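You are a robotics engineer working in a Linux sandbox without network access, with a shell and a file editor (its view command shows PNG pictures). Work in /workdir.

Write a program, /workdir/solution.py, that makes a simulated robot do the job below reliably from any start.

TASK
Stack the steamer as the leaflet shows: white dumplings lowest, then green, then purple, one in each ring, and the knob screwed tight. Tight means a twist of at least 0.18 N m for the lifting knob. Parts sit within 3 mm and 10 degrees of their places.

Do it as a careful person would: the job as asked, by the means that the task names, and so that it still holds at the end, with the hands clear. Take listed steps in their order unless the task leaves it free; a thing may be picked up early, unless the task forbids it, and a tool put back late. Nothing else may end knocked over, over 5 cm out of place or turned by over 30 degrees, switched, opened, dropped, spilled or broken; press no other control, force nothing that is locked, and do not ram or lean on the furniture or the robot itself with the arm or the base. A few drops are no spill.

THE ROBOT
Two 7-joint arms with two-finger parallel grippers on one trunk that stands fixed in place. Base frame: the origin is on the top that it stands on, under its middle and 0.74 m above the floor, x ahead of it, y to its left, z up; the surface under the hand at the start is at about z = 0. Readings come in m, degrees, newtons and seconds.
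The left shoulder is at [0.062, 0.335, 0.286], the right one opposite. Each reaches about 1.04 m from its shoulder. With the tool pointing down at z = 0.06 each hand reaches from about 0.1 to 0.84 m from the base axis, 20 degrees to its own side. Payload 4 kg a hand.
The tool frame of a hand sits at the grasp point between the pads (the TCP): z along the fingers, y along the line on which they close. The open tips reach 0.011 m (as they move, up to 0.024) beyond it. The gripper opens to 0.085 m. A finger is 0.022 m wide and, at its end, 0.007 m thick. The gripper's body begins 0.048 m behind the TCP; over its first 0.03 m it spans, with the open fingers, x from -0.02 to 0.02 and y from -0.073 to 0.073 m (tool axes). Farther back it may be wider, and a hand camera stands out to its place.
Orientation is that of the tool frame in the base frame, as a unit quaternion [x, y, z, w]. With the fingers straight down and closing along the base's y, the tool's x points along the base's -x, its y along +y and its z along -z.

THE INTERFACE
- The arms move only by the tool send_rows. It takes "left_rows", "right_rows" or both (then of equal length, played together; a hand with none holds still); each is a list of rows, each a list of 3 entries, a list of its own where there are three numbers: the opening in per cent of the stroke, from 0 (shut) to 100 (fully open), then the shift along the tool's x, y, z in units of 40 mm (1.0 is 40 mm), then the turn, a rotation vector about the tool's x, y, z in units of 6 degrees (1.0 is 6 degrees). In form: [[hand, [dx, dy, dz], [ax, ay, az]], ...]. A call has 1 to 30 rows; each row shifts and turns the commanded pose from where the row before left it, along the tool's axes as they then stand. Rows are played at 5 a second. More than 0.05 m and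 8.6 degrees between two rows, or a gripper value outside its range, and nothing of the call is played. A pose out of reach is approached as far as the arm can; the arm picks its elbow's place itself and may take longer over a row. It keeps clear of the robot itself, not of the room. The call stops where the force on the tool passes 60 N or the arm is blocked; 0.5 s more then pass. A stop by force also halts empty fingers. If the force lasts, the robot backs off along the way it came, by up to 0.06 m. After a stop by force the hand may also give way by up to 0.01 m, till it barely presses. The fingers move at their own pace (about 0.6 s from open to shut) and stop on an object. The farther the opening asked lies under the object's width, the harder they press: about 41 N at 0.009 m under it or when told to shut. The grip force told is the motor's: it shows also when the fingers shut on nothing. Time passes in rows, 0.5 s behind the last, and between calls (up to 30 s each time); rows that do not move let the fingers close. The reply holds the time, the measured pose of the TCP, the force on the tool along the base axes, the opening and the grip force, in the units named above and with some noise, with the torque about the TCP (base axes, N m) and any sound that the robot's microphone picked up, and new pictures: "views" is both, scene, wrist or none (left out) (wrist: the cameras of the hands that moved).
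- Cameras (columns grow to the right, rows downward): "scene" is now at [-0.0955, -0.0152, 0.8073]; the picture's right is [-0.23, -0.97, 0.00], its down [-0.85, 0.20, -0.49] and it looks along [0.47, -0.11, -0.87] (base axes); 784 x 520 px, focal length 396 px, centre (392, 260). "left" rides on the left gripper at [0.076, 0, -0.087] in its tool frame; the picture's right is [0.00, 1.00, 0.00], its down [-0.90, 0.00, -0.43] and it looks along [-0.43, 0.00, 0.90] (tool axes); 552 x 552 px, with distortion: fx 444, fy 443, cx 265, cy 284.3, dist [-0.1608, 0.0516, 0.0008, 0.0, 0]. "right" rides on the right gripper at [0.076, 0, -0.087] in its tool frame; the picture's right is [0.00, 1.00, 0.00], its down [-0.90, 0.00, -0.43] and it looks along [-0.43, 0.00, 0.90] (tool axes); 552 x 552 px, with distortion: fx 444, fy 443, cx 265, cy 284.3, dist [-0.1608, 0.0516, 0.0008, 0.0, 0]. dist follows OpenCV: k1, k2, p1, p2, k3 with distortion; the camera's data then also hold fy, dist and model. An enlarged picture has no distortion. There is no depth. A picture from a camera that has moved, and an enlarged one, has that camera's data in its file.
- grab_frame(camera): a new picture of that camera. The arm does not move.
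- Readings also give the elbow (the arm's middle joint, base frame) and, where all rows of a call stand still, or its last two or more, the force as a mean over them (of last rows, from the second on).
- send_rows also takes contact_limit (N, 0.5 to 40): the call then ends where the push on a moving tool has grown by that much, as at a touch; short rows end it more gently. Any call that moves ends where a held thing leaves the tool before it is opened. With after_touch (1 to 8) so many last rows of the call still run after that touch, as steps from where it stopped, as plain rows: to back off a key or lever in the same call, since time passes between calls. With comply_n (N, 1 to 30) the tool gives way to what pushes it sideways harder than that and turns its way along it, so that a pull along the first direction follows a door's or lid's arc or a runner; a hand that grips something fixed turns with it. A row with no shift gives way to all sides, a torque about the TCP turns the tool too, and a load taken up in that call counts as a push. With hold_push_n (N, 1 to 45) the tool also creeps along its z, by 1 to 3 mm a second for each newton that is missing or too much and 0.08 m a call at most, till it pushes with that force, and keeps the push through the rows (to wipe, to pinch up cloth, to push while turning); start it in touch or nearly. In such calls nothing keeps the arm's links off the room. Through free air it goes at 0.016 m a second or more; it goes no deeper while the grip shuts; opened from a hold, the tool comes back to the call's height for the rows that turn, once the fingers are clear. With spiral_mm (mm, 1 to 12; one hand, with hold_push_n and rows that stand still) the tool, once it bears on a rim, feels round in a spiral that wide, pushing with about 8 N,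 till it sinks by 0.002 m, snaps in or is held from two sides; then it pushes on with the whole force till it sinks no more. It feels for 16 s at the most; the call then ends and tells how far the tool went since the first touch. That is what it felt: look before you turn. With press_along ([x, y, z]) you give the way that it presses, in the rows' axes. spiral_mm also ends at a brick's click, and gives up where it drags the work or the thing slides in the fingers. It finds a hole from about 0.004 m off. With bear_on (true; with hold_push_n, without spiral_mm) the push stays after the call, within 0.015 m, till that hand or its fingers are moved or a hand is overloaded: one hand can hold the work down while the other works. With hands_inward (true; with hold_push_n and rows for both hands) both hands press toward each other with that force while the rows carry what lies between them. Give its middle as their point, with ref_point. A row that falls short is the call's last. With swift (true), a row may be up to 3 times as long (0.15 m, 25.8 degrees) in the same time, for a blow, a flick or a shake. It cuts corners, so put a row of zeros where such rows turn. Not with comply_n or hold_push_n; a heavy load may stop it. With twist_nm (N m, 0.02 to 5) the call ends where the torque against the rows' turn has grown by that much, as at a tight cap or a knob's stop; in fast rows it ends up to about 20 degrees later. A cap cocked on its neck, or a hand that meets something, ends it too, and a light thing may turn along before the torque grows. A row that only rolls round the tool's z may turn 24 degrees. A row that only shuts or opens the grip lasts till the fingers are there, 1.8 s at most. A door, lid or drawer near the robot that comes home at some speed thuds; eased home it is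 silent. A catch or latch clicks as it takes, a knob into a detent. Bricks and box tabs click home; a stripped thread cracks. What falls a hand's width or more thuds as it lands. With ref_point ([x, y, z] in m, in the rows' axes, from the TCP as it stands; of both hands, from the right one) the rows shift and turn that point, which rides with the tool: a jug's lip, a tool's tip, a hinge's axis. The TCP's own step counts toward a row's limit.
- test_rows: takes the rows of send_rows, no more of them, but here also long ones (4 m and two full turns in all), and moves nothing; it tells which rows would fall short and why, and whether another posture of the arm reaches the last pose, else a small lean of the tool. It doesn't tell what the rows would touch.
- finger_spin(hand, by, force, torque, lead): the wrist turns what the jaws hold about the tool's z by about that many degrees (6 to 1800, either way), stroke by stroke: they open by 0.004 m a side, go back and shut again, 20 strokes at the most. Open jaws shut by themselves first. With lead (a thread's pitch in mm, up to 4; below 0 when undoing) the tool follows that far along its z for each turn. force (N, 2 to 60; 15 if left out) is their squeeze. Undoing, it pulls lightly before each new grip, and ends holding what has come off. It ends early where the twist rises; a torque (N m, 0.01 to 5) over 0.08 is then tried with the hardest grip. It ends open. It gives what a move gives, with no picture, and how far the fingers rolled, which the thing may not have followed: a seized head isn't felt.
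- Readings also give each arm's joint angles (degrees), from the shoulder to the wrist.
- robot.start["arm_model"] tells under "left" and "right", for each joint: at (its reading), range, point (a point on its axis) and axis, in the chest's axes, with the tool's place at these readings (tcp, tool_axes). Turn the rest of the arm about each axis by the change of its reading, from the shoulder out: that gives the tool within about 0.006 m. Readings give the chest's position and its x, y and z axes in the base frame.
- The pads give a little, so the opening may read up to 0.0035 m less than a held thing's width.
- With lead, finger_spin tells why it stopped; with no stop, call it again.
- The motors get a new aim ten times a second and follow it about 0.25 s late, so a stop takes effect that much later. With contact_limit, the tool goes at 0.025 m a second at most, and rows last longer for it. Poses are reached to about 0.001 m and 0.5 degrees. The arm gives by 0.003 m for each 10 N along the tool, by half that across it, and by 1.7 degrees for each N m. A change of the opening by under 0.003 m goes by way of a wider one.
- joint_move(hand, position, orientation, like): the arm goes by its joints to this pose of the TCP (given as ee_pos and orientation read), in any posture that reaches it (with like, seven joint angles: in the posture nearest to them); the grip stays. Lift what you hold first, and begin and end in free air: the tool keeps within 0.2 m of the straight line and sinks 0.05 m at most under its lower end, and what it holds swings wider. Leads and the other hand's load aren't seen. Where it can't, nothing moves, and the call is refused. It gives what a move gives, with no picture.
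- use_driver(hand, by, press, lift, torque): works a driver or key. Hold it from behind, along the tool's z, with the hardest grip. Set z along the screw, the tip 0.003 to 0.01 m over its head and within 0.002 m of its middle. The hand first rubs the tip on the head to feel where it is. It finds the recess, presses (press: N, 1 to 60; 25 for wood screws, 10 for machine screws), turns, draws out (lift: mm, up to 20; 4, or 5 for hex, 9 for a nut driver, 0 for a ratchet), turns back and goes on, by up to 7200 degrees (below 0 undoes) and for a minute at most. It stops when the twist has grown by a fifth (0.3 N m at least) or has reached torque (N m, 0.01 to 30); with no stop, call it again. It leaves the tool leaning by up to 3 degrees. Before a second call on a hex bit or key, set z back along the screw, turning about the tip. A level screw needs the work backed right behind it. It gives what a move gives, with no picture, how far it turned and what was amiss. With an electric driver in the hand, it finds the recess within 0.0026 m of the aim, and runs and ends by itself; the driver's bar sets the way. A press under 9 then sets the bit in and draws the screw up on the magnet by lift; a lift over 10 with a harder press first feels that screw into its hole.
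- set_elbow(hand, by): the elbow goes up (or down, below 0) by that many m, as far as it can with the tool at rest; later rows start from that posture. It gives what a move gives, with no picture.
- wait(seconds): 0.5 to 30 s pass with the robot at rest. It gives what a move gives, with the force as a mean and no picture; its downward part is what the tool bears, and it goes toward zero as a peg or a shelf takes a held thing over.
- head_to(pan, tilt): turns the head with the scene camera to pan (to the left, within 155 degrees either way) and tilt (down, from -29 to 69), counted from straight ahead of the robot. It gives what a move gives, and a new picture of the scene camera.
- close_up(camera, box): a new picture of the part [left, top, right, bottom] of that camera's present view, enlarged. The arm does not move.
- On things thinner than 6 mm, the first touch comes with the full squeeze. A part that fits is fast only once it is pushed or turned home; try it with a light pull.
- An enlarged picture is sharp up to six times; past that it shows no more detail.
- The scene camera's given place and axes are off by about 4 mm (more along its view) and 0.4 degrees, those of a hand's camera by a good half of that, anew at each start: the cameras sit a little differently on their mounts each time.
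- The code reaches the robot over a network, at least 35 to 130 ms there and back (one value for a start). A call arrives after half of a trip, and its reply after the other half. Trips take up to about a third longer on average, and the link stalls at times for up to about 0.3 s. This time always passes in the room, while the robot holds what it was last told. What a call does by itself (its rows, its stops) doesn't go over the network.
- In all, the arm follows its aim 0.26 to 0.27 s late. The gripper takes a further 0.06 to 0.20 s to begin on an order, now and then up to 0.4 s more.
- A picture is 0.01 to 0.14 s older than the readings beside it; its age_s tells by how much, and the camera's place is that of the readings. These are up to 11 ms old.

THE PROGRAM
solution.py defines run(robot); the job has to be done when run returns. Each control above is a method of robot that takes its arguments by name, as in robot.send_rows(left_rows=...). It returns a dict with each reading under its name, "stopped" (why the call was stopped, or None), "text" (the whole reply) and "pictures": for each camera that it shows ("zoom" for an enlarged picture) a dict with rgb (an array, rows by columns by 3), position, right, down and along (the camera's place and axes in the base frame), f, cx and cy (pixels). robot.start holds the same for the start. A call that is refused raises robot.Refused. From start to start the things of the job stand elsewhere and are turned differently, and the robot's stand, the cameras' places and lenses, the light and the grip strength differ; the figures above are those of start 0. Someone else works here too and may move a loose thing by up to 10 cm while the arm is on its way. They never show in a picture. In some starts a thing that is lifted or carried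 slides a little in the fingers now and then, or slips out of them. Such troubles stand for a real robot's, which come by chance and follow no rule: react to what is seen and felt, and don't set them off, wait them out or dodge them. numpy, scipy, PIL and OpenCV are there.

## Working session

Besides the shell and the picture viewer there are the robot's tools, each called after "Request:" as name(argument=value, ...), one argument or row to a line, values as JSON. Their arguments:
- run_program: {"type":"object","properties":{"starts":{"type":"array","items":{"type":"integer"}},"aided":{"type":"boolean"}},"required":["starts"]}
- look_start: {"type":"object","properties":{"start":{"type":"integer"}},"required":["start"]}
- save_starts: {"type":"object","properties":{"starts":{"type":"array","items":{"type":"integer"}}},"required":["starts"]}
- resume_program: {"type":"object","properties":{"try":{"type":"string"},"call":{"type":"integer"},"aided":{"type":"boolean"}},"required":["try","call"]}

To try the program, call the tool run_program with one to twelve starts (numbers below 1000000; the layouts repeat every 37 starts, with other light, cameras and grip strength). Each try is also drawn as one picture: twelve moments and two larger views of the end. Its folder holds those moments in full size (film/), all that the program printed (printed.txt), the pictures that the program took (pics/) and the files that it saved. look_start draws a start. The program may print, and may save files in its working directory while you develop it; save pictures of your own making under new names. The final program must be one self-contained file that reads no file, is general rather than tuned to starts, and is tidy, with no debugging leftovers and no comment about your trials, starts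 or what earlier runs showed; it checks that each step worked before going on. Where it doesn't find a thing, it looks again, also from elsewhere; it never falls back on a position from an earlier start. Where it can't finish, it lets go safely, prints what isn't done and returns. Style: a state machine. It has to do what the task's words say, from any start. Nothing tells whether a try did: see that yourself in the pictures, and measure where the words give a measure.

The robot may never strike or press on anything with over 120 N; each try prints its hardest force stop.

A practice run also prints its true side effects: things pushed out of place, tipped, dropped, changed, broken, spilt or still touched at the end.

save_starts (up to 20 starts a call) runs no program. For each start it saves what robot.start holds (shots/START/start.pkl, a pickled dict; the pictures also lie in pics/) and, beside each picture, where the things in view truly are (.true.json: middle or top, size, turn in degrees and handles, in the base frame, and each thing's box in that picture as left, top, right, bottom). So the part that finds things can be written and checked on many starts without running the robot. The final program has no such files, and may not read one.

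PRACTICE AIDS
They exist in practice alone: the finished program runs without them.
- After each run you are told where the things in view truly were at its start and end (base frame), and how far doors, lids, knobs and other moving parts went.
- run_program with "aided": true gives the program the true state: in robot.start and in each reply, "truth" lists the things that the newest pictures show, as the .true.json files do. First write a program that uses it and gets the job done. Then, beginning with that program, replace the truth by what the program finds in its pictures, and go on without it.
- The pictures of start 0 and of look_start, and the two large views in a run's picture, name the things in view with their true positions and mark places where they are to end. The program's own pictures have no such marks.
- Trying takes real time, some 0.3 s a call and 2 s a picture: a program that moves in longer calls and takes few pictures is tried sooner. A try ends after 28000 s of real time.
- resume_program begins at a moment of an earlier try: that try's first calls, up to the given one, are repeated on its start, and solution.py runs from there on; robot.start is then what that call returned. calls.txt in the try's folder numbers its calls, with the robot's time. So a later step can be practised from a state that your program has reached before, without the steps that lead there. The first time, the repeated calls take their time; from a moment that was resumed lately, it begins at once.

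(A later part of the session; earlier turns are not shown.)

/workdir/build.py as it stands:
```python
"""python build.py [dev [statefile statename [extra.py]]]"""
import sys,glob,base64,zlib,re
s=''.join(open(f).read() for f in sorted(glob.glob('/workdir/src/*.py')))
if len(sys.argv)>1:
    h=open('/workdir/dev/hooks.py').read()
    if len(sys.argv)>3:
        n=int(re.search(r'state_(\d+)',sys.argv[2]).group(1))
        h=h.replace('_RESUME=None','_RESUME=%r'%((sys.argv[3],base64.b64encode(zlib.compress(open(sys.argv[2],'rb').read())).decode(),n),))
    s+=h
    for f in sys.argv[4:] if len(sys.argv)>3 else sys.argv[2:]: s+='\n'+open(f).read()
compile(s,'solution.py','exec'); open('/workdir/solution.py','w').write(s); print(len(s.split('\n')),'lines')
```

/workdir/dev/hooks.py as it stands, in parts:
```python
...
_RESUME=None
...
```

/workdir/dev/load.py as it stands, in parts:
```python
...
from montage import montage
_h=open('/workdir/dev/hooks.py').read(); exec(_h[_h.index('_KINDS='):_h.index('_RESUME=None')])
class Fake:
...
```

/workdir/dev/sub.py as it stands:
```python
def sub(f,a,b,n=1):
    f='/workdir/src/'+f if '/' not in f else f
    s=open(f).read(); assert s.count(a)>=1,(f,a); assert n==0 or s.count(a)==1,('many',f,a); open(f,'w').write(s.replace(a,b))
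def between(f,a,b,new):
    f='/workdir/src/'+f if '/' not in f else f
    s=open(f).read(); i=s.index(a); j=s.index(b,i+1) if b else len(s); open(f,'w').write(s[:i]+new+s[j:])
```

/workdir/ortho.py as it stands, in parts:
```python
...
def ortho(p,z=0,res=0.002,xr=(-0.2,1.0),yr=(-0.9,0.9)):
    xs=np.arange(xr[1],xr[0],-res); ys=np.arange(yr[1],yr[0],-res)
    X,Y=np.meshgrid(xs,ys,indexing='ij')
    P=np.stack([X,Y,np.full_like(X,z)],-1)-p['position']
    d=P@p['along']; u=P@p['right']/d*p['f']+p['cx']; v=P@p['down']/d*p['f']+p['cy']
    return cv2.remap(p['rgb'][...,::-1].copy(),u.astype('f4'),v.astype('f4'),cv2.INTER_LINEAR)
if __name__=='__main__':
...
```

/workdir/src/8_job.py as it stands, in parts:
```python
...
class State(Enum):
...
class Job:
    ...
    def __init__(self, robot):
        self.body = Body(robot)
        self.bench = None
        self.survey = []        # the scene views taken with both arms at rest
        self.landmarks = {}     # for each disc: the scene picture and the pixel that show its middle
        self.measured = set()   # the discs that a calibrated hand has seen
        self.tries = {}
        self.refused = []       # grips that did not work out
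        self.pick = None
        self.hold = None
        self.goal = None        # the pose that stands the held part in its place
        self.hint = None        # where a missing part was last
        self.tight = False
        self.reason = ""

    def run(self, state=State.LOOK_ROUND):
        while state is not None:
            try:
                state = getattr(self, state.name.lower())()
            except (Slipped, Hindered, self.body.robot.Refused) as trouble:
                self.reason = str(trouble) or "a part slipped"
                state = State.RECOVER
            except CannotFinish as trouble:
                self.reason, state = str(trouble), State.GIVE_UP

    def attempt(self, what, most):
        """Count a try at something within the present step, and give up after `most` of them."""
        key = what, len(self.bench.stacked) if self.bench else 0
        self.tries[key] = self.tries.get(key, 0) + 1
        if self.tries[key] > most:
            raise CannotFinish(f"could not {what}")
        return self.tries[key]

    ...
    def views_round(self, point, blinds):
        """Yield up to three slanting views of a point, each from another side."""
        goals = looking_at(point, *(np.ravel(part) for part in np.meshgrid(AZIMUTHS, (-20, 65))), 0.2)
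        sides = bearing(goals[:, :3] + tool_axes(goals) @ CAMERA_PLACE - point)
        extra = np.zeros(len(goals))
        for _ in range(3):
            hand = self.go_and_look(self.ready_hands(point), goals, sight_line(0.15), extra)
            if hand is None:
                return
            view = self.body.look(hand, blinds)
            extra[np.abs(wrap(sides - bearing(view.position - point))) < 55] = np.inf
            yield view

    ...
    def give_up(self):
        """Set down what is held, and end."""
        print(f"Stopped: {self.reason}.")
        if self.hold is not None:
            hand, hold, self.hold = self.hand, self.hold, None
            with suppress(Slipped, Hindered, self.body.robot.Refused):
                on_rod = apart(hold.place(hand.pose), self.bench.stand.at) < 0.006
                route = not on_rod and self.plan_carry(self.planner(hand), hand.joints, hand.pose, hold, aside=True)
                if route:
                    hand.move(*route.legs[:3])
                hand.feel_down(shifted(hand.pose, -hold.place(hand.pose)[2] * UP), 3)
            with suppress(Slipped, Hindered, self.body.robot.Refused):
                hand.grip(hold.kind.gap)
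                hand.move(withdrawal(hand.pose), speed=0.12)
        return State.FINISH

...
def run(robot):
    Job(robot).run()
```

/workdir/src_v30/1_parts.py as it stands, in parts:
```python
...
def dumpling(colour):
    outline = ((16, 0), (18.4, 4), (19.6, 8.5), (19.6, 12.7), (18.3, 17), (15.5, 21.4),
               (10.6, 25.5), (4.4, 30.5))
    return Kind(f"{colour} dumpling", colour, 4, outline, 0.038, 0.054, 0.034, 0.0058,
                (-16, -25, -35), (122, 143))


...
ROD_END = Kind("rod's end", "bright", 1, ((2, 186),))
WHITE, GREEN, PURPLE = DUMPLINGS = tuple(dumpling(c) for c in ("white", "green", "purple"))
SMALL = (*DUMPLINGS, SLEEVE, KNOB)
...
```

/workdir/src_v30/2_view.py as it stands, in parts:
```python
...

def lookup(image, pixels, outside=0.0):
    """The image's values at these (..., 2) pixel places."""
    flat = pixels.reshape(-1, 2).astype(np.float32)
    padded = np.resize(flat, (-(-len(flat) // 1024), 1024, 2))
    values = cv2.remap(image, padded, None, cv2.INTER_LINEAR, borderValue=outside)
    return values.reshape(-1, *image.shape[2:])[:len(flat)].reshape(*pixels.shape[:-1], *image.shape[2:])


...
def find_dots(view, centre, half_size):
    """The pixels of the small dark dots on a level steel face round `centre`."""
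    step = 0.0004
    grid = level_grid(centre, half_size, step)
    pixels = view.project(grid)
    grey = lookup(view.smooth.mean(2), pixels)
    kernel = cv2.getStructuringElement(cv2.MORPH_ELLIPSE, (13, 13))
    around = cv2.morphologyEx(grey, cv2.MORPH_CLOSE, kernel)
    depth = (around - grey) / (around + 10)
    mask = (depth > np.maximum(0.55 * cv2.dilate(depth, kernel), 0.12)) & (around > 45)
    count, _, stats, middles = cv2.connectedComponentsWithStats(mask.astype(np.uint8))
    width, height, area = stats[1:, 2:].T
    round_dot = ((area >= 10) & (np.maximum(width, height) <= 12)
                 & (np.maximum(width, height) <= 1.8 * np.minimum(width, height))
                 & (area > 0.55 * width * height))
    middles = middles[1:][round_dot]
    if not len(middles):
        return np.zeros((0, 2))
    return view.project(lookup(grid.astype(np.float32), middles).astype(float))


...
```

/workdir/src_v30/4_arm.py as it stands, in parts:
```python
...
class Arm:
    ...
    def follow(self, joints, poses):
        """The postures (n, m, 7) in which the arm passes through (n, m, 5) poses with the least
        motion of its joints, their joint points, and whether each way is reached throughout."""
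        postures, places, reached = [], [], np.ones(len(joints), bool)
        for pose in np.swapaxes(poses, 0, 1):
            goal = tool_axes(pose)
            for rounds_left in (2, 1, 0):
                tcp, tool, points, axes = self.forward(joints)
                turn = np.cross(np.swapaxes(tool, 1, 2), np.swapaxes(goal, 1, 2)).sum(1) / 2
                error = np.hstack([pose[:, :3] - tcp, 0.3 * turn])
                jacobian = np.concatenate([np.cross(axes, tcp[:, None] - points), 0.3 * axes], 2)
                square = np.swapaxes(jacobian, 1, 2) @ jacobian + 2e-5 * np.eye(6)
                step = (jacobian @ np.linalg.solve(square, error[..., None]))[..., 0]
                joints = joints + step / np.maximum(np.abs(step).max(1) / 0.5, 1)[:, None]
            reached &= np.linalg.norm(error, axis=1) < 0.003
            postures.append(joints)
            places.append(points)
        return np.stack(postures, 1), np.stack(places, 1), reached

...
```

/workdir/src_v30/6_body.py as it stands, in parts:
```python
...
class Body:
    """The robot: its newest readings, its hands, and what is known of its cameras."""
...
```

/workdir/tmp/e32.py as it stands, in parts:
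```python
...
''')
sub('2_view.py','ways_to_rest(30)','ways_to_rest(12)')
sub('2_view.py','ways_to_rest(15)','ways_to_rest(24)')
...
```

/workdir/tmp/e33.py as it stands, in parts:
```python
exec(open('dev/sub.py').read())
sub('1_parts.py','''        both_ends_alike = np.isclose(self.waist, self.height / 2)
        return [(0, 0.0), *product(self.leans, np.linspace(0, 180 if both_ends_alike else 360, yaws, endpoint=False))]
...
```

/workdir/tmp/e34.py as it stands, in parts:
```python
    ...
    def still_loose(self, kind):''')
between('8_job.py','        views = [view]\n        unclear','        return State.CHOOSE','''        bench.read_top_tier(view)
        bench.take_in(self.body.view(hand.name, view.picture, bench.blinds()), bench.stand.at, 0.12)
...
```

```bash
cd /workdir; python build.py; awk 'length>120{print FILENAME": "FNR": "length}' solution.py; cat > tmp/unused.py <<'E'
import ast,re,collections
s=open('/workdir/solution.py').read(); t=ast.parse(s)
loads=collections.Counter()
for n in ast.walk(t):
    if isinstance(n,ast.Name) and isinstance(n.ctx,ast.Load): loads[n.id]+=1
    if isinstance(n,ast.Attribute) and isinstance(n.ctx,ast.Load): loads[n.attr]+=1
for n in ast.walk(t):
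    if isinstance(n,(ast.FunctionDef,ast.ClassDef)) and not loads[n.name] and not n.name.startswith('__'): print('def',n.name,n.lineno)
    if isinstance(n,ast.Attribute) and isinstance(n.ctx,ast.Store) and not loads[n.attr]: print('attr',n.attr,n.lineno)
    if isinstance(n,(ast.Import,ast.ImportFrom)):
        for a in n.names:
            if not loads[a.asname or a.name]: print('import',a.name)
for n in t.body:
    if isinstance(n,ast.Assign):
        for x in ast.walk(n):
            if isinstance(x,ast.Name) and isinstance(x.ctx,ast.Store) and not loads[x.id]: print('const',x.id)
    if isinstance(n,ast.ClassDef):
        for m in n.body:
            if isinstance(m,ast.AnnAssign) and not loads[m.target.id]: print('field',n.name,m.target.id)
for f in ast.walk(t):
    if isinstance(f,ast.FunctionDef):
        l={x.id for x in ast.walk(f) if isinstance(x,ast.Name) and isinstance(x.ctx,ast.Load)}
        for x in ast.walk(f):
            if isinstance(x,ast.Name) and isinstance(x.ctx,ast.Store) and x.id not in l and x.id!='_': print('local',f.name,x.id)
        for a in f.args.args:
            if a.arg not in l and a.arg!='self': print('arg',f.name,a.arg)
# default parameters that no caller sets
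calls=collections.defaultdict(list)
for c in ast.walk(t):
    if isinstance(c,ast.Call):
        nm=c.func.id if isinstance(c.func,ast.Name) else c.func.attr if isinstance(c.func,ast.Attribute) else None
        calls[nm].append(c)
for f in ast.walk(t):
    if isinstance(f,ast.FunctionDef) and f.args.defaults and f.name!='__init__':
        args=[a.arg for a in f.args.args if a.arg!='self']
        for i,a in enumerate(args[len(args)-len(f.args.defaults):],len(args)-len(f.args.defaults)):
            if not any(len(c.args)>i or any(k.arg==a for k in c.keywords) or any(isinstance(x,ast.Starred) for x in c.args) for c in calls[f.name]): print('never set',f.name,a)
E
python tmp/unused.py; cat dev/hooks.py
```

```text
2511 lines
def look_round 1886
def find_stand 1913
def calibrate 1938
def measure_rod 1983
def take_stock 2008
def search 2023
def examine 2068
def choose 2090
def approach 2216
def grasp 2226
def put_aside 2294
def set_in_ring 2303
def thread_on 2335
def set_knob 2368
def screw_tight 2381
def inspect 2437
def recover 2460
def give_up 2479
def finish 2495
const WHITE
const GREEN
const PURPLE
local find_dots count
local follow rounds_left
never set lookup outside
never set run state


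# ======== development only
import time as _time, traceback as _tb, pickle as _pk, io as _io, base64 as _b64, zlib as _zl
np.set_printoptions(precision=4,suppress=True,linewidth=200)
_N=[0]; _JOB=[None]; _PICS=[]
def _truth(body,at,n=1):
    T=getattr(body,'truth',None) or []
    T=sorted(T,key=lambda t:np.hypot(t['centre'][0]-at[0],t['centre'][1]-at[1])+abs(t['centre'][2]-at[2])*0.3)
    return [(t['name'][:8],t['centre'],t['yaw'],t['tilt']) for t in T[:n]]
_call=Body.call
def _dcall(self,control,**a):
    _N[0]+=1
    try: r=_call(self,control,**a)
    except Exception as e:
        print('   !',_N[0],control,'raised',repr(e)[:200]); raise
    if r.get('truth'): self.truth=r['truth']
    if r.get('pictures'): _PICS.append((_N[0],next(iter(r['pictures'])),r.get('truth'),self.spheres()))
    h=a.get('hand') or ('left' if 'left_rows' in a else 'right')
    if control in('send_rows','joint_move') and _JOB[0] and _JOB[0].bench:
        hd=self.hands[HANDS.index(h)]; gp=[float(Obstacles(boxes=[b]).gap(hd.spheres()[None])[0]) for b in _JOB[0].bench.room.furniture()]
        if min(gp[:5])<0.012 or min(gp)<0.002: print('   gap',_N[0],h,np.round(gp,3))
    if 'leant' in r['text']: print('   LEANT',_N[0],[(k,v) for k,v in r.items() if 'leant' in k])
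    if control=='test_rows' and 'fall short' in r['text']: print('   T',_N[0],r['text'][:260].replace('\n',' '))
    elif control in('finger_spin',) or r.get('stopped') or 'out of reach' in r['text'] or r.get('sound') or r.get('sounds') or (control=='send_rows' and ('contact_limit' in a or 'twist_nm' in a or 'hold_push_n' in a)):
        print('   c',_N[0],control,h,r.get(h+'_ee_pos'),'F',r.get(h+'_ft_force'),'M',r.get(h+'_moment'),'op',r.get(h+'_opening'),r.get(h+'_finger_force'),(r.get('stopped') or '').replace('the force on the tool changed by as much as was asked','TOUCH')[:70].split(';')[0],{k:v for k,v in r.items() if not k.startswith(('left','right','chest','head','clock','text','pictures','stopped','truth','stops so','hardest press'))}, 'OUT' if 'out of reach' in r['text'] else '')
    return r
Body.call=_dcall
def _wrap_state(name):
    f=getattr(Job,name)
    def g(self):
        _JOB[0]=self
        t=_time.process_time(); n=_N[0]
        try:
            _pk.dump(_dump(self),open(f'state_{n:04d}.pkl','wb')) if name in('choose','screw_tight','set_knob','recover','carry','inspect','search','examine') else None
        except Exception as e: print('dump failed',repr(e))
        print(f"[{self.body.readings.get('clock',0):6.1f}] #{n} {name}",self.reason if name=='recover' else '')
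        r=f(self)
        dt=_time.process_time()-t
        if name=='choose' and r is State.APPROACH:
            p=self.pick; print('    pick',p.hand.name,p.thing.kind.name,p.thing.at,'grip',p.route.legs[-1][-1,3:],'cost %.1f'%p.cost,'rest' if p.from_rest else '','ASIDE' if p.aside else '','SWING %d'%p.swing if p.thing.lean else '','cpu %.1f'%dt)
        elif dt>2: print('    cpu %.1f'%dt)
        if name in('find_stand','take_stock','search') and self.bench.stand is not None:
            print('    stand',self.bench.stand.at,round(self.bench.stand.yaw,1),{k.name[:6]:len(self.bench.of_kind(k)) for k in (PLATE,*SMALL)})
        if name=='take_stock':
            r_=self.bench.room; print('    mount',self.body.mounts['scene'],'room',round(r_.back,3),round(r_.left,3),round(r_.right,3),r_.leaflet.centre,len(r_.trays))
        if name=='calibrate': print('    mounts',self.body.mounts['left'],self.body.mounts['right'])
        if name=='measure_rod': print('    stand',self.bench.stand.at,round(self.bench.stand.yaw,1),_truth(self.body,self.bench.stand.at+0.09*UP))
        if name=='inspect' and self.bench.top_plate:
            b=self.bench; print('    stacked',len(b.stacked),'stand',b.stand.at,round(b.stand.yaw,1),'offs',[round(1000*float(apart(b.rings(),t.at).min()),1) for t in b.top_dumplings()],'loose on it',[(t.kind.name,round(1000*float(apart(b.rings(),t.at).min()),1)) for t in b.loose if apart(t.at,b.stand.at)<0.072])
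        return r
    setattr(Job,name,g)
for _s in State: _wrap_state(_s.name.lower())
_sight=Job.sight
def _dsight(self,thing):
    a=thing.at; r=_sight(self,thing); print('    sight',_N[0],r,thing.at,'d',(thing.at-a)[:2]*1000,*_truth(self.body,thing.at+0.015*UP)); return r
Job.sight=_dsight
_shp=Job.see_held_plate
def _dshp(self):
    a=self.hold; r=_shp(self); b=self.hold; print('    held',_N[0],r,(b.base-a.base)*1000,'tilt %.1f turn %.1f'%(b.tilt-a.tilt,b.turn-a.turn)); return r
Job.see_held_plate=_dshp
_fd=Hand.feel_down
def _dfd(self,pose,force,beyond=0.003):
    r=_fd(self,pose,force,beyond); print('    felt',None if r is None else round(r*1000,1),'off',(self.pose-pose)[:2]*1000); return r
Hand.feel_down=_dfd
_kh=Job.knob_height
def _dkh(self,hand):
    r=_kh(self,hand); print('    knob height',_N[0],r); return r
Job.knob_height=_dkh
_hir=how_it_rests
def how_it_rests(views,thing):
    r=_hir(views,thing); print('    rests',_N[0],len(views),thing.kind.name,r,*_truth(_JOB[0].body,r[0]+0.015*UP)); return r
_KINDS={k.name:k for k in (STAND,PLATE,*SMALL)}
def _plain(v):
    if isinstance(v,Kind): return ('K',v.name)
    if isinstance(v,(Thing,Box,Room,Hold,Route)): return ('O',type(v).__name__,{k:_plain(x) for k,x in vars(v).items()})
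    if isinstance(v,list): return [_plain(x) for x in v]
    if isinstance(v,set): return ('S',[_plain(x) for x in v])
    return v
def _obj(v):
    if isinstance(v,tuple) and len(v)>1 and isinstance(v[0],str) and v[0]=='K': return _KINDS[v[1]]
    if isinstance(v,tuple) and len(v)>1 and isinstance(v[0],str) and v[0]=='O': return globals()[v[1]](**{k:_obj(x) for k,x in v[2].items()})
    if isinstance(v,list): return [_obj(x) for x in v]
    if isinstance(v,tuple) and len(v)>1 and isinstance(v[0],str) and v[0]=='S': return {_obj(x) for x in v[1]}
    return v
def _dump(j):
    b=j.bench; p=j.pick
    return dict(bench={k:_plain(v) for k,v in vars(b).items()},mounts=j.body.mounts,tints=j.body.tints,hold=_plain(j.hold),goal=j.goal,hint=j.hint,tight=j.tight,refused=j.refused,
        pick=p and (p.cost,p.hand.name,_plain(p.thing),_plain(p.route),p.from_rest,p.aside,p.swing),
        hands=[{k:v for k,v in vars(h).items() if k not in('body','arm')} for h in j.body.hands],
        start={k:v for k,v in j.body.robot.start.items() if k in('arm_model','chest position','chest axes')},
        readings={k:v for k,v in j.body.readings.items() if k!='pictures'})
def _restore(j,d):
    j.bench=Bench(None); vars(j.bench).update({k:_obj(v) for k,v in d['bench'].items()})
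    j.body.mounts,j.body.tints,j.hold,j.goal,j.hint,j.refused=d['mounts'],d['tints'],_obj(d['hold']),d['goal'],d['hint'],d['refused']
    for h,v in zip(j.body.hands,d['hands']): vars(h).update(v)
    p=d['pick']
    if p: j.pick=Pick(p[0],j.body.hands[HANDS.index(p[1])],_obj(p[2]),_obj(p[3]),p[4],p[5],(*p,0)[6])
    j.measured={j.bench.stand}; j.tight=d.get('tight',False)
_RESUME=None
def run(robot):
    try:
        if _RESUME:
            d=_pk.loads(_zl.decompress(_b64.b64decode(_RESUME[1])))
            for k,v in d['start'].items(): robot.start.setdefault(k,v)
            for k,v in d['readings'].items(): robot.start.setdefault(k,v)
            _N[0]=_RESUME[2]
            j=_JOB[0]=Job(robot); _restore(j,d); j.run(State[_RESUME[0].upper()])
        else: Job(robot).run()
    except Exception: print(_tb.format_exc())
    _pk.dump(_PICS,open('pics.pkl','wb'))
    j=_JOB[0]; print(' '*2600); print('END stacked',len(j.bench.stacked),'clock',j.body.readings.get('clock'),j.reason)
```

```bash
cd /workdir; ls runs/030_start43; cat runs/030_start43/calls.txt | head -20; for d in runs/030_*; do echo $d; grep -c "" $d/calls.txt; done; grep -h -i "thud\|click\|crack" runs/030_*/printed.txt | cut -c1-250 | head -30
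```

```text
calls.txt
film
film.png
pics
pics.pkl
printed.txt
solution.py
state_0035.pkl
state_0045.pkl
state_0057.pkl
state_0060.pkl
state_0073.pkl
state_0080.pkl
state_0089.pkl
state_0101.pkl
state_0104.pkl
state_0112.pkl
state_0122.pkl
state_0125.pkl
state_0133.pkl
state_0143.pkl
state_0150.pkl
state_0156.pkl
state_0167.pkl
state_0177.pkl
state_0183.pkl
state_0194.pkl
state_0203.pkl
state_0206.pkl
state_0221.pkl
state_0230.pkl
state_0233.pkl
state_0245.pkl
state_0254.pkl
state_0261.pkl
state_0271.pkl
state_0281.pkl
state_0284.pkl
state_0293.pkl
state_0303.pkl
state_0310.pkl
state_0319.pkl
state_0330.pkl
state_0333.pkl
state_0348.pkl
state_0359.pkl
state_0362.pkl
state_0371.pkl
state_0380.pkl
state_0383.pkl
state_0396.pkl
state_0408.pkl
state_0411.pkl
state_0421.pkl
state_0431.pkl
state_0434.pkl
state_0449.pkl
state_0462.pkl
state_0465.pkl
state_0480.pkl
state_0492.pkl
state_0495.pkl
state_0508.pkl
state_0519.pkl
state_0522.pkl
state_0533.pkl
state_0540.pkl
state_0547.pkl
state_0555.pkl
state_0558.pkl
state_0566.pkl
state_0569.pkl
state_0657.pkl
state_0660.pkl
1 1.5 s head_to
2 3.2 s head_to
3 3.7 s test_rows
4 9.9 s send_rows
5 12.8 s joint_move
6 12.9 s test_rows
7 18.2 s send_rows
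8 20.3 s joint_move
9 20.6 s grab_frame
10 20.8 s grab_frame
11 22.4 s head_to
12 22.6 s close_up
13 24.3 s head_to
14 24.4 s close_up
15 24.8 s close_up
16 25.0 s close_up
17 25.2 s close_up
18 25.4 s close_up
19 28.3 s joint_move
20 28.5 s test_rows
runs/030_start14
594
runs/030_start18
609
runs/030_start2
642
runs/030_start37
629
runs/030_start40
756
runs/030_start42
666
runs/030_start43
663
runs/030_start44
631
runs/030_start45
651
runs/030_start50
658
```

```bash
cd /workdir; grep -H "left the tool" runs/*/printed.txt | cut -c1-260 | head -40; echo; cat notable.py; cat dev/sub.py
```

```text
runs/007_start12/printed.txt:7 11.6 left [0.4548 0.19   0.233 ] err [103.5272 197.3327   1.1466] [ 0.2833 -0.2816 45.9785] q [-21.8, 25.0, -9.8, 113.9, -53.1, 62.4, 131.7] F [0.8, -0.6, -0.1] M [-0.04, 0.03, 0.0] op 0.0 27.6 stop stopped in row 7 (left hand): 
runs/007_start12/printed.txt:     ["left joints allow a turn about the tool's z of: [160.0, -320.0]", 'stopped in row 7 (left hand): the held thing left the tool; the commanded pose is now the measured one']
runs/020_start12/printed.txt:   c 368 send_rows right [0.3286, -0.1518, 0.1457] F [0.0, -0.2, 0.1] M [0.03, -0.02, -0.02] op 0.0337 0.0 stopped in row 7 (right hand): the held thing left the tool {} 
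runs/021_start11/printed.txt:   c 495 send_rows left [0.46, 0.1549, 0.1608] F [-0.5, -0.6, 1.5] M [-0.05, 0.04, 0.0] op 0.0 32.4 stopped in row 8 (left hand): the held thing left the tool {'hardest press of base, trunk or arm so far': '43 N', 'stops so far': 1
runs/021_start11/printed.txt:   c 585 send_rows right [0.3004, -0.6426, 0.1796] F [-0.4, -1.1, 1.9] M [0.06, 0.0, -0.03] op 0.0342 0.1 stopped in row 9 (right hand): the held thing left the tool {'hardest press of base, trunk or arm so far': '43 N', 'stops so 
runs/028_start9/printed.txt:   c 114 send_rows right [0.405, -0.0987, 0.053] F [1.0, 0.9, 2.4] M [-0.13, 0.05, 0.08] op 0.0341 0.1 stopped in row 3 (right hand): the held thing left the tool {} 
runs/030_start40/printed.txt:   c 479 send_rows right [0.459, 0.1668, 0.1754] F [0.3, -0.3, 2.1] M [-0.02, 0.14, -0.05] op 0.0002 19.0 stopped in row 8 (right hand): the held thing left the tool {} 
runs/030_start50/printed.txt:   c 234 send_rows left [0.3629, -0.0199, 0.1658] F [1.0, 1.1, 1.9] M [-0.02, -0.03, 0.04] op 0.0344 0.1 stopped in row 8 (left hand): the held thing left the tool {} 

import sys,re,glob
import numpy as np
for d in sys.argv[1:]:
  for f in sorted(glob.glob(f'/workdir/runs/{int(d):03d}_*/printed.txt' if d.isdigit() else d+'/printed.txt')):
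    print('==',f.split('/')[-2]); last=''; pick=''; felt=[]
    for l in open(f):
        l=l.rstrip(); s=l.strip()
        if not s: continue
        if s.startswith('['): last=s
        if s.startswith('pick'): pick=' '.join(s.split()[1:3])
        show=False
        if s.startswith('['): show=any(w in s for w in ('recover','search','give_up','put_aside'))
        elif s.startswith('sight'):
            m=re.search(r' d \[([^\]]*)\]',s); show='False' in s or np.hypot(*map(float,m.group(1).split()))>6
        elif s.startswith('felt'): 
            v=s.split()[1]; show=(v!='None' and abs(float(v))>1.6) or (v=='None' and 'set_in' in last)
        elif s.startswith('stacked'): show='loose on it []' not in s or max([0]+eval(re.search(r'offs (\[[^\]]*\])',s).group(1)))>1.9
        elif s.startswith('c '): show=('stopped in' in s and 'TOUCH' not in s) or 'OUT' in s or 'sound' in s or 'finger_spin' in s or ('TOUCH' in s and 'grasp' in last) or 'joint_move' in s
        elif s.startswith('held'): 
            m=re.search(r'\[([^\]]*)\]',s); show='False' in s or np.linalg.norm(list(map(float,m.group(1).split())))>1.5
        elif s.startswith('pick'): show='ASIDE' in s or float(re.search(r'cost (\S+)',s).group(1))>10
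        elif s.startswith(('mount','cpu')): show=False
        elif s.startswith('stand'): show='take_stock' in last and not s.endswith("3, 'white ': 4, 'green ': 4, 'purple': 4, 'sleeve': 3, 'knob': 1}") or 'search' in last
        else: show=True
        if show: print('  ',('' if s.startswith('[') else last.split(']')[-1].strip()+' '+pick+' |'),re.sub(r' +',' ',s)[:200])
def sub(f,a,b,n=1):
    f='/workdir/src/'+f if '/' not in f else f
    s=open(f).read(); assert s.count(a)>=1,(f,a); assert n==0 or s.count(a)==1,('many',f,a); open(f,'w').write(s.replace(a,b))
def between(f,a,b,new):
    f='/workdir/src/'+f if '/' not in f else f
    s=open(f).read(); i=s.index(a); j=s.index(b,i+1) if b else len(s); open(f,'w').write(s[:i]+new+s[j:])
```

```bash
cd /workdir; cat > tmp/edit_tidy.py <<'E'
import sys; sys.path.insert(0,'/workdir/dev')
from sub import *
sub('1_parts.py','WHITE, GREEN, PURPLE = DUMPLINGS = tuple(dumpling(c) for c in ("white", "green", "purple"))','DUMPLINGS = tuple(dumpling(colour) for colour in ("white", "green", "purple"))')
sub('2_view.py','def lookup(image, pixels, outside=0.0):\n    """The image\'s values at these (..., 2) pixel places."""','def lookup(image, pixels):\n    """The image\'s values at these (..., 2) pixel places; 0 outside it."""')
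sub('2_view.py','cv2.INTER_LINEAR, borderValue=outside)','cv2.INTER_LINEAR)')
sub('2_view.py','    count, _, stats, middles = cv2.connectedComponentsWithStats(mask.astype(np.uint8))','    _, _, stats, middles = cv2.connectedComponentsWithStats(mask.astype(np.uint8))')
sub('4_arm.py','for rounds_left in (2, 1, 0):','for _ in range(3):')
sub('8_job.py','''        self.body = Body(robot)
        self.bench = None
''','''        self.body = Body(robot)
        self.state = State.LOOK_ROUND
        # A move that fails, or a picture from which nothing can be reckoned.
        self.setbacks = (Slipped, Hindered, robot.Refused, ValueError, IndexError, cv2.error)
        self.bench = None
''')
between('8_job.py','    def run(self, state=State.LOOK_ROUND):','    def attempt(','''    def run(self):
        while self.state is not None:
            try:
                self.state = getattr(self, self.state.name.lower())()
            except self.setbacks:
                self.state = State.RECOVER
            except CannotFinish as trouble:
                print(f"Stopped: {trouble}.")
                self.state = State.GIVE_UP

''')
sub('8_job.py','        self.tight = False\n        self.reason = ""\n','        self.tight = False\n')
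sub('8_job.py','        print(f"Stopped: {self.reason}.")\n','')
sub('8_job.py','suppress(Slipped, Hindered, self.body.robot.Refused)','suppress(*self.setbacks)',0)
sub('/workdir/dev/hooks.py',''',self.reason if name=='recover' else '')
        r=f(self)
''',''')
        try: r=f(self)
        except Exception as e:
            print('    RAISED',repr(e)[:200] if isinstance(e,(Slipped,Hindered,CannotFinish,self.body.robot.Refused)) else _tb.format_exc()); raise
''')
sub('/workdir/dev/hooks.py','j.run(State[_RESUME[0].upper()])','j.state=State[_RESUME[0].upper()]; j.run()')
sub('/workdir/dev/hooks.py',",j.body.readings.get('clock'),j.reason)",",j.body.readings.get('clock'))")
E
python tmp/edit_tidy.py; grep -n "WHITE\|GREEN\|PURPLE\|reason" src/* dev/*.py | head; cat dev/load.py | head -60
```

```text
import glob,json,pickle,time,sys,os
for _f in sorted(glob.glob('/workdir/src/*.py')): exec(compile(open(_f).read(),_f,'exec'))
np.set_printoptions(precision=4,suppress=True,linewidth=200)
def load(path):
    p=json.load(open(path[:-4]+'.json'))
    p={k:(np.array(v,float) if isinstance(v,list) else v) for k,v in p.items()}
    p['rgb']=cv2.imread(path)[...,::-1].copy(); return p
def draw(view,pts,im=None,col=(0,255,255),k=1):
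    if im is None: im=cv2.resize(view.picture['rgb'][...,::-1].copy(),None,fx=k,fy=k,interpolation=cv2.INTER_CUBIC)
    for u,v in (view.project(np.asarray(pts)).reshape(-1,2)+0.5)*k-0.5: cv2.circle(im,(int(round(u)),int(round(v))),1,col,-1)
    return im
sys.path.insert(0,'/workdir')
from montage import montage
_h=open('/workdir/dev/hooks.py').read(); exec(_h[_h.index('_KINDS='):_h.index('_RESUME=None')])
class Fake:
    class Refused(Exception): pass
    def __init__(s,st): s.start=st
class Run:
    """r=Run(12,0); r.view(call); r.job(call)"""
    def __init__(s,n,start):
        s.d=f'/workdir/runs/{n:03d}_start{start}'
        calls=[l.split() for l in open(s.d+'/calls.txt') if l[0].isdigit()]
        s.calls=[int(c[0]) for c in calls if c[-1] in('grab_frame','close_up','head_to')]
        files=sorted(f for f in glob.glob(s.d+'/pics/*.png') if '/000_' not in f)
        s.calls=s.calls[-len(files):] if files else []
        s.files=dict(zip(s.calls,files)); s.states=sorted(int(f[-8:-4]) for f in glob.glob(s.d+'/state_*.pkl'))
        s.meta={p[0]:p for p in pickle.load(open(s.d+'/pics.pkl','rb'))} if os.path.exists(s.d+'/pics.pkl') else {}
    def job(s,call):
        n=max([k for k in s.states if k<=call],default=s.states[0]); d=pickle.load(open(f'{s.d}/state_{n:04d}.pkl','rb'))
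        j=Job(Fake({**d['start'],**d['readings']})); _restore(j,d); return j
    def camera(s,call):
        k=s.calls.index(call)
        while 'zoom' in s.files[s.calls[k]]: k-=1
        return s.files[s.calls[k]][:-4].split('_')[-1]
    def view(s,call,blinds=False):
        j=s.job(call); c=s.camera(call); pic=load(s.files[call])
        if call in s.meta: rb=s.meta[call][3]
        else: rb=()
        if c!='scene' and len(rb):
            nh=len(hand_spheres(0.05)); k=len(TRUNK)+11+(0 if c=='left' else nh+14+11); H=rb[k:k+nh,:3]
            z=(H[-10]-H[-1]); z/=np.linalg.norm(z); tcp=H[-10]+0.112*z; x=H[-7]-tcp+0.098*z; x/=np.linalg.norm(x)
            pic['position']=tcp+np.column_stack([x,np.cross(z,x),z])@CAMERA_PLACE
        return View(pic,j.body.mounts[c],j.body.tints[c],rb,j.bench.blinds() if blinds else ())
    def truth(s,call): return s.meta[call][2]
    def show(s,calls,cols=4,scale=0.7,out='tmp/m1.png'): montage([s.files[c] for c in calls],out,cols,scale,[str(c) for c in calls])
```

```bash
cd /workdir; python build.py dev
```

```text
2626 lines
```

View /workdir/runs/030_start40/film.png

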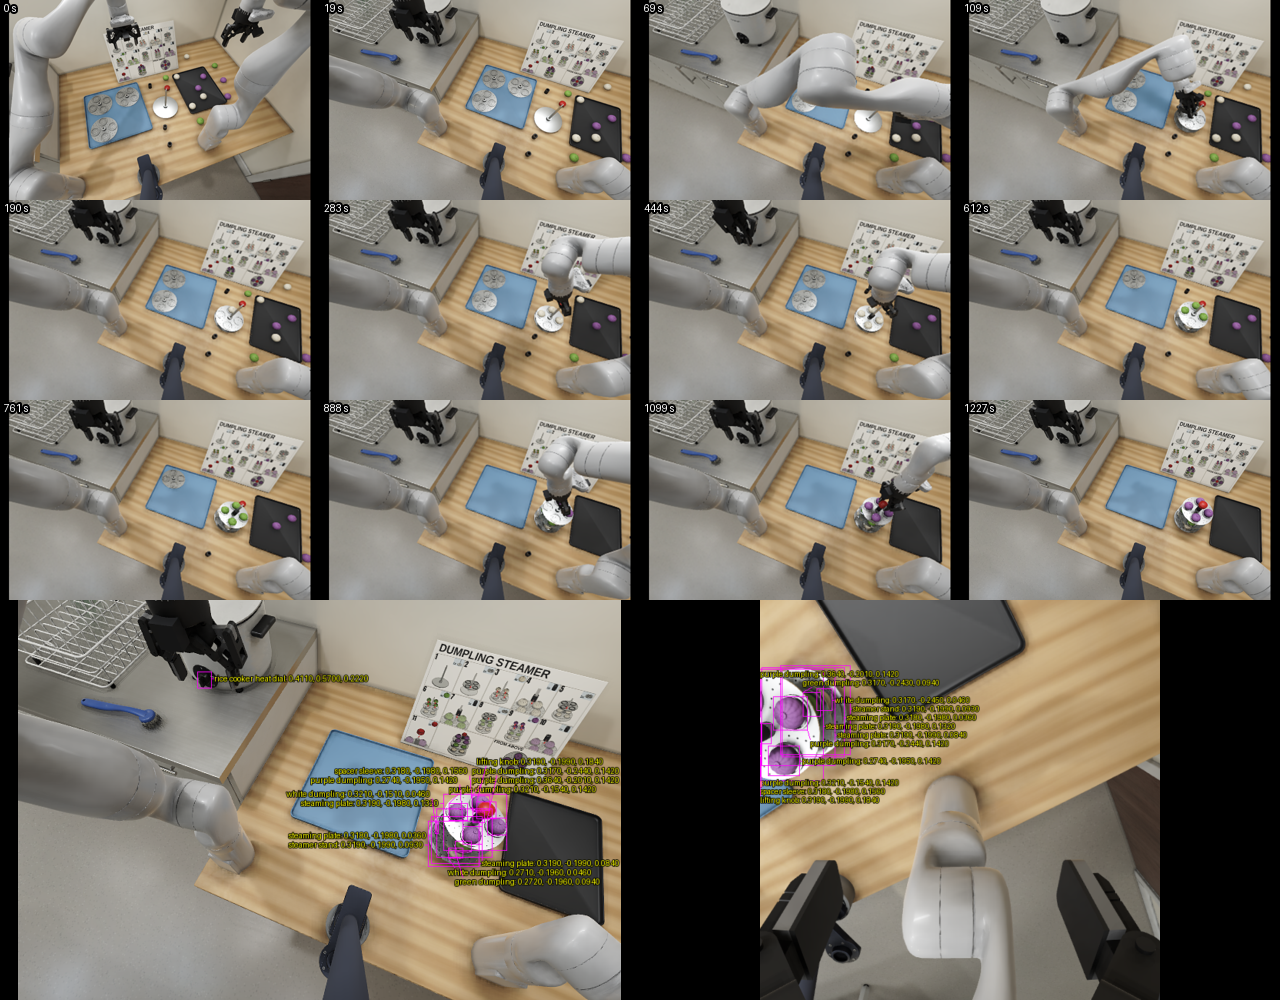

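Request:
run_program(
  starts=[38,39,41,46,47,48,49,52,53,54,55,56],
  aided=true,
)

```text
start 38: the program ran to its end; ended at 1128 s after 707 calls; force stops 0; side effects: none; picture: runs/031_start38/film.png
truly, at the start (base frame, m): steamer stand middle [0.348, -0.222, 0.093], turned -91.0 degrees; steaming plate middle [0.466, 0.162, 0.013], turned -70.0 degrees; white dumpling middle [0.198, -0.277, 0.015], turned 93.0 degrees; white dumpling middle [0.144, -0.382, 0.015], turned 88.0 degrees; white dumpling middle [0.623, -0.517, 0.015], turned -159.0 degrees; spacer sleeve middle [0.241, -0.202, 0.016], turned -180.0 degrees; steaming plate middle [0.466, -0.004, 0.013], turned -35.0 degrees; green dumpling middle [0.419, -0.444, 0.019], turned -44.0 degrees; green dumpling middle [0.285, -0.399, 0.019], turned 96.0 degrees; green dumpling middle [0.496, -0.445, 0.019], turned -79.0 degrees; spacer sleeve middle [0.17, -0.098, 0.016], turned -29.0 degrees; steaming plate middle [0.3, 0.162, 0.013], turned -90.0 degrees; purple dumpling middle [0.345, -0.655, 0.015], turned 130.0 degrees; purple dumpling middle [0.353, -0.426, 0.019], turned -164.0 degrees; purple dumpling middle [0.505, -0.581, 0.015], turned 154.0 degrees; purple dumpling middle [0.489, -0.172, 0.015], turned 139.0 degrees
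truly, at the end (base frame, m): steamer stand middle [0.374, -0.224, 0.093], turned -96.0 degrees; steaming plate middle [0.374, -0.224, 0.132], turned -97.0 degrees; white dumpling middle [0.379, -0.179, 0.046], turned 131.0 degrees; white dumpling middle [0.329, -0.219, 0.046], turned -8.0 degrees; white dumpling middle [0.421, -0.23, 0.046], turned -46.0 degrees; white dumpling middle [0.369, -0.27, 0.046], turned 72.0 degrees; spacer sleeve middle [0.375, -0.224, 0.06], turned 160.0 degrees; steaming plate middle [0.374, -0.224, 0.084], turned -6.0 degrees; green dumpling middle [0.329, -0.219, 0.094], turned 132.0 degrees; green dumpling middle [0.368, -0.268, 0.094], turned -89.0 degrees; spacer sleeve middle [0.374, -0.224, 0.156], turned -80.0 degrees; steaming plate middle [0.374, -0.224, 0.036], turned 84.0 degrees; purple dumpling middle [0.33, -0.218, 0.142], turned -123.0 degrees; purple dumpling middle [0.42, -0.232, 0.142], turned 143.0 degrees; purple dumpling middle [0.368, -0.27, 0.142], turned 165.0 degrees; purple dumpling middle [0.38, -0.179, 0.142], turned 162.0 degrees
                                                                                                                                                                                                                                                                                                                                                                                                                                                                                                                                                                                                                                                                                                                                                                                                                                                                                                                                                                                                                                                                                                                                                                                                                                                                                                                                       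                                                                                                                                                                                                                                                                                                                                                                                                                                                                                                                                                                                                                                                                                                                                                                                                                                                                                                                                                                                                                                                                                                                                                                                                                                
END stacked 19 clock 1128.4

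start 39: the program ran to its end; ended at 1098 s after 665 calls; force stops 0; side effects: none; picture: runs/031_start39/film.png
truly, at the start (base frame, m): steamer stand middle [0.296, -0.05, 0.093], turned -178.0 degrees; steaming plate middle [0.416, 0.312, 0.013], turned -70.0 degrees; white dumpling middle [0.088, 0.012, 0.015], turned 85.0 degrees; white dumpling middle [0.144, -0.297, 0.015], turned -98.0 degrees; white dumpling middle [0.566, -0.42, 0.015], turned 49.0 degrees; spacer sleeve middle [0.088, 0.091, 0.016], turned 120.0 degrees; steaming plate middle [0.416, 0.146, 0.013], turned -35.0 degrees; green dumpling middle [0.222, -0.462, 0.015], turned 28.0 degrees; green dumpling middle [0.31, -0.448, 0.015], turned -152.0 degrees; green dumpling middle [0.437, -0.462, 0.015], turned -112.0 degrees; green dumpling middle [0.209, -0.318, 0.019], turned 128.0 degrees; spacer sleeve middle [0.147, -0.051, 0.016], turned -95.0 degrees; steaming plate middle [0.25, 0.312, 0.013], turned -90.0 degrees; purple dumpling middle [0.454, -0.101, 0.015], turned -39.0 degrees; purple dumpling middle [0.134, -0.213, 0.015], turned 34.0 degrees; purple dumpling middle [0.438, -0.295, 0.019], turned 106.0 degrees
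truly, at the end (base frame, m): steamer stand middle [0.296, -0.05, 0.093], turned -177.0 degrees; steaming plate middle [0.296, -0.05, 0.132], turned 1.0 degrees; white dumpling middle [0.251, -0.052, 0.046], turned -142.0 degrees; white dumpling middle [0.342, -0.048, 0.046], turned -103.0 degrees; white dumpling middle [0.293, -0.003, 0.046], turned 12.0 degrees; white dumpling middle [0.298, -0.096, 0.046], turned -123.0 degrees; spacer sleeve middle [0.296, -0.05, 0.108], turned -173.0 degrees; steaming plate middle [0.296, -0.05, 0.036], turned -88.0 degrees; green dumpling middle [0.297, -0.095, 0.094], turned -24.0 degrees; green dumpling middle [0.25, -0.05, 0.094], turned -1.0 degrees; spacer sleeve middle [0.296, -0.049, 0.156], turned -126.0 degrees; steaming plate middle [0.296, -0.05, 0.084], turned -89.0 degrees; purple dumpling middle [0.294, -0.005, 0.142], turned -69.0 degrees; purple dumpling middle [0.297, -0.096, 0.142], turned -71.0 degrees; purple dumpling middle [0.252, -0.05, 0.142], turned -91.0 degrees; purple dumpling middle [0.341, -0.05, 0.142], turned 165.0 degrees
                                                                                                                                                                                                                                                                                                                                                                                                                                                                                                                                                                                                                                                                                                                                                                                                                                                                                                                                                                                                                                                                                                                                                                                                                                                                                                                                    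                                                                                                                                                                                                                                                                                                                                                                                                                                                                                                                                                                                                                                                                                                                                                                                                                                                                                                                                                                                                                                                                                                                                                                                                                                   
END stacked 19 clock 1098.2

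start 41: the program ran to its end; ended at 1096 s after 664 calls; force stops 0; side effects: none; picture: runs/031_start41/film.png
truly, at the start (base frame, m): steamer stand middle [0.353, 0.139, 0.093], turned 89.0 degrees; steaming plate middle [0.416, 0.512, 0.013], turned -70.0 degrees; white dumpling middle [0.323, -0.25, 0.015], turned -29.0 degrees; white dumpling middle [0.14, -0.083, 0.015], turned -175.0 degrees; white dumpling middle [0.415, -0.011, 0.019], turned -178.0 degrees; white dumpling middle [0.404, -0.287, 0.015], turned -125.0 degrees; spacer sleeve middle [0.094, 0.164, 0.016], turned 177.0 degrees; steaming plate middle [0.416, 0.346, 0.013], turned -35.0 degrees; green dumpling middle [0.212, 0.21, 0.015], turned 109.0 degrees; green dumpling middle [0.234, -0.272, 0.015], turned 93.0 degrees; green dumpling middle [0.507, -0.101, 0.015], turned 138.0 degrees; green dumpling middle [0.184, 0.126, 0.015], turned -172.0 degrees; spacer sleeve middle [0.485, 0.1, 0.016], turned -18.0 degrees; steaming plate middle [0.25, 0.512, 0.013], turned -90.0 degrees; purple dumpling middle [0.091, -0.18, 0.015], turned 74.0 degrees; purple dumpling middle [0.415, -0.174, 0.019], turned 150.0 degrees
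truly, at the end (base frame, m): steamer stand middle [0.353, 0.139, 0.093], turned 89.0 degrees; steaming plate middle [0.354, 0.139, 0.084], turned -1.0 degrees; white dumpling middle [0.308, 0.141, 0.046], turned -12.0 degrees; spacer sleeve middle [0.353, 0.139, 0.156], turned 116.0 degrees; steaming plate middle [0.353, 0.14, 0.036], turned -91.0 degrees; green dumpling middle [0.31, 0.14, 0.094], turned -88.0 degrees; steaming plate middle [0.353, 0.139, 0.132], turned 178.0 degrees; purple dumpling middle [0.352, 0.094, 0.142], turned -78.0 degrees; purple dumpling middle [0.309, 0.139, 0.142], turned -93.0 degrees; purple dumpling middle [0.401, 0.138, 0.142], turned -106.0 degrees; purple dumpling middle [0.356, 0.187, 0.142], turned 97.0 degrees; lifting knob middle [0.353, 0.139, 0.184], turned -30.0 degrees
                                                                                                                                                                                                                                                                                                                                                                                                                                                                                                                                                                                                                                                                                                                                                                                                                                                                                                                                                                                                                                                                                                                                                                                                                                                                                                                                                                                                                                                                                                                                                                                                                               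                                                                                                                                                                                                                                                                                                                                                                                                                                                                                                                                                                                                                                                                                                                                                                                                                                                                                                                                        
END stacked 19 clock 1095.8

start 46: the program ran to its end; ended at 1643 s after 959 calls; force stops 0; side effects: none; picture: runs/031_start46/film.png
truly, at the start (base frame, m): steamer stand middle [0.364, 0.146, 0.093], turned 8.0 degrees; steaming plate middle [0.466, 0.512, 0.013], turned -70.0 degrees; white dumpling middle [0.558, -0.229, 0.015], turned 161.0 degrees; white dumpling middle [0.411, -0.181, 0.019], turned -59.0 degrees; white dumpling middle [0.52, 0.169, 0.015], turned -5.0 degrees; white dumpling middle [0.467, -0.29, 0.015], turned 41.0 degrees; spacer sleeve middle [0.228, 0.387, 0.02], turned 73.0 degrees; steaming plate middle [0.466, 0.346, 0.013], turned -35.0 degrees; green dumpling middle [0.261, -0.172, 0.019], turned -143.0 degrees; green dumpling middle [0.201, -0.02, 0.015], turned 103.0 degrees; green dumpling middle [0.556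, -0.108, 0.015], turned 66.0 degrees; green dumpling middle [0.394, -0.088, 0.019], turned -10.0 degrees; spacer sleeve middle [0.157, 0.369, 0.016], turned -32.0 degrees; steaming plate middle [0.3, 0.512, 0.013], turned -90.0 degrees; purple dumpling middle [0.494, 0.105, 0.015], turned -13.0 degrees; purple dumpling middle [0.373, -0.306, 0.015], turned -84.0 degrees
truly, at the end (base frame, m): steamer stand middle [0.364, 0.146, 0.093], turned 8.0 degrees; steaming plate middle [0.364, 0.146, 0.132], turned 8.0 degrees; white dumpling middle [0.32, 0.139, 0.046], turned 53.0 degrees; white dumpling middle [0.37, 0.101, 0.046], turned 64.0 degrees; steaming plate middle [0.364, 0.146, 0.037], turned -81.0 degrees; green dumpling middle [0.318, 0.14, 0.094], turned 118.0 degrees; spacer sleeve middle [0.364, 0.146, 0.156], turned -143.0 degrees; steaming plate middle [0.364, 0.146, 0.084], turned -172.0 degrees; purple dumpling middle [0.371, 0.101, 0.142], turned -14.0 degrees; purple dumpling middle [0.41, 0.153, 0.142], turned -136.0 degrees; purple dumpling middle [0.358, 0.191, 0.142], turned -37.0 degrees; purple dumpling middle [0.321, 0.141, 0.142], turned -155.0 degrees; lifting knob middle [0.311, -0.037, 0.016], turned 119.0 degrees
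                                                                                                                                                                                                                                                                                                                                                                                                                                                                                                                                                                                                                                                                                                                                                                                                                                                                                                                                                                                                                                                                                                                                                                                                                                                                                                                                                                                                                                                                                                                                                                                                                                                                                                                                                                                                                                                                                                                                                                                                                                                                                                                                                                                                                                                                                                                                                                                                                                                                                                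                                                                       
END stacked 18 clock 1643.4

start 47: the program ran to its end; ended at 1162 s after 740 calls; force stops 0; side effects: none; picture: runs/031_start47/film.png
truly, at the start (base frame, m): steamer stand middle [0.354, -0.021, 0.093], turned -84.0 degrees; steaming plate middle [0.466, 0.362, 0.013], turned -70.0 degrees; white dumpling middle [0.127, -0.205, 0.015], turned 93.0 degrees; white dumpling middle [0.383, -0.321, 0.019], turned 101.0 degrees; white dumpling middle [0.267, -0.159, 0.019], turned -177.0 degrees; white dumpling middle [0.362, -0.174, 0.019], turned -81.0 degrees; spacer sleeve middle [0.253, 0.227, 0.02], turned 87.0 degrees; steaming plate middle [0.466, 0.196, 0.013], turned -35.0 degrees; green dumpling middle [0.13, -0.004, 0.015], turned -126.0 degrees; green dumpling middle [0.489, -0.153, 0.019], turned 74.0 degrees; green dumpling middle [0.551, -0.395, 0.015], turned -1.0 degrees; green dumpling middle [0.203, -0.049, 0.015], turned -141.0 degrees; spacer sleeve middle [0.275, 0.179, 0.02], turned -120.0 degrees; steaming plate middle [0.3, 0.362, 0.013], turned -90.0 degrees; purple dumpling middle [0.405, -0.252, 0.019], turned 165.0 degrees; purple dumpling middle [0.436, -0.443, 0.015], turned -163.0 degrees
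truly, at the end (base frame, m): steamer stand middle [0.354, -0.021, 0.093], turned -84.0 degrees; steaming plate middle [0.354, -0.021, 0.132], turned -88.0 degrees; white dumpling middle [0.307, -0.028, 0.046], turned -158.0 degrees; white dumpling middle [0.361, -0.067, 0.046], turned -161.0 degrees; steaming plate middle [0.354, -0.021, 0.084], turned -84.0 degrees; green dumpling middle [0.309, -0.025, 0.094], turned -180.0 degrees; steaming plate middle [0.353, -0.022, 0.036], turned -174.0 degrees; purple dumpling middle [0.399, -0.019, 0.142], turned 77.0 degrees; purple dumpling middle [0.308, -0.023, 0.142], turned 20.0 degrees; purple dumpling middle [0.352, 0.024, 0.142], turned 127.0 degrees; purple dumpling middle [0.356, -0.066, 0.142], turned -66.0 degrees; spacer sleeve middle [0.353, -0.021, 0.156], turned 56.0 degrees; lifting knob middle [0.354, -0.021, 0.184], turned -87.0 degrees
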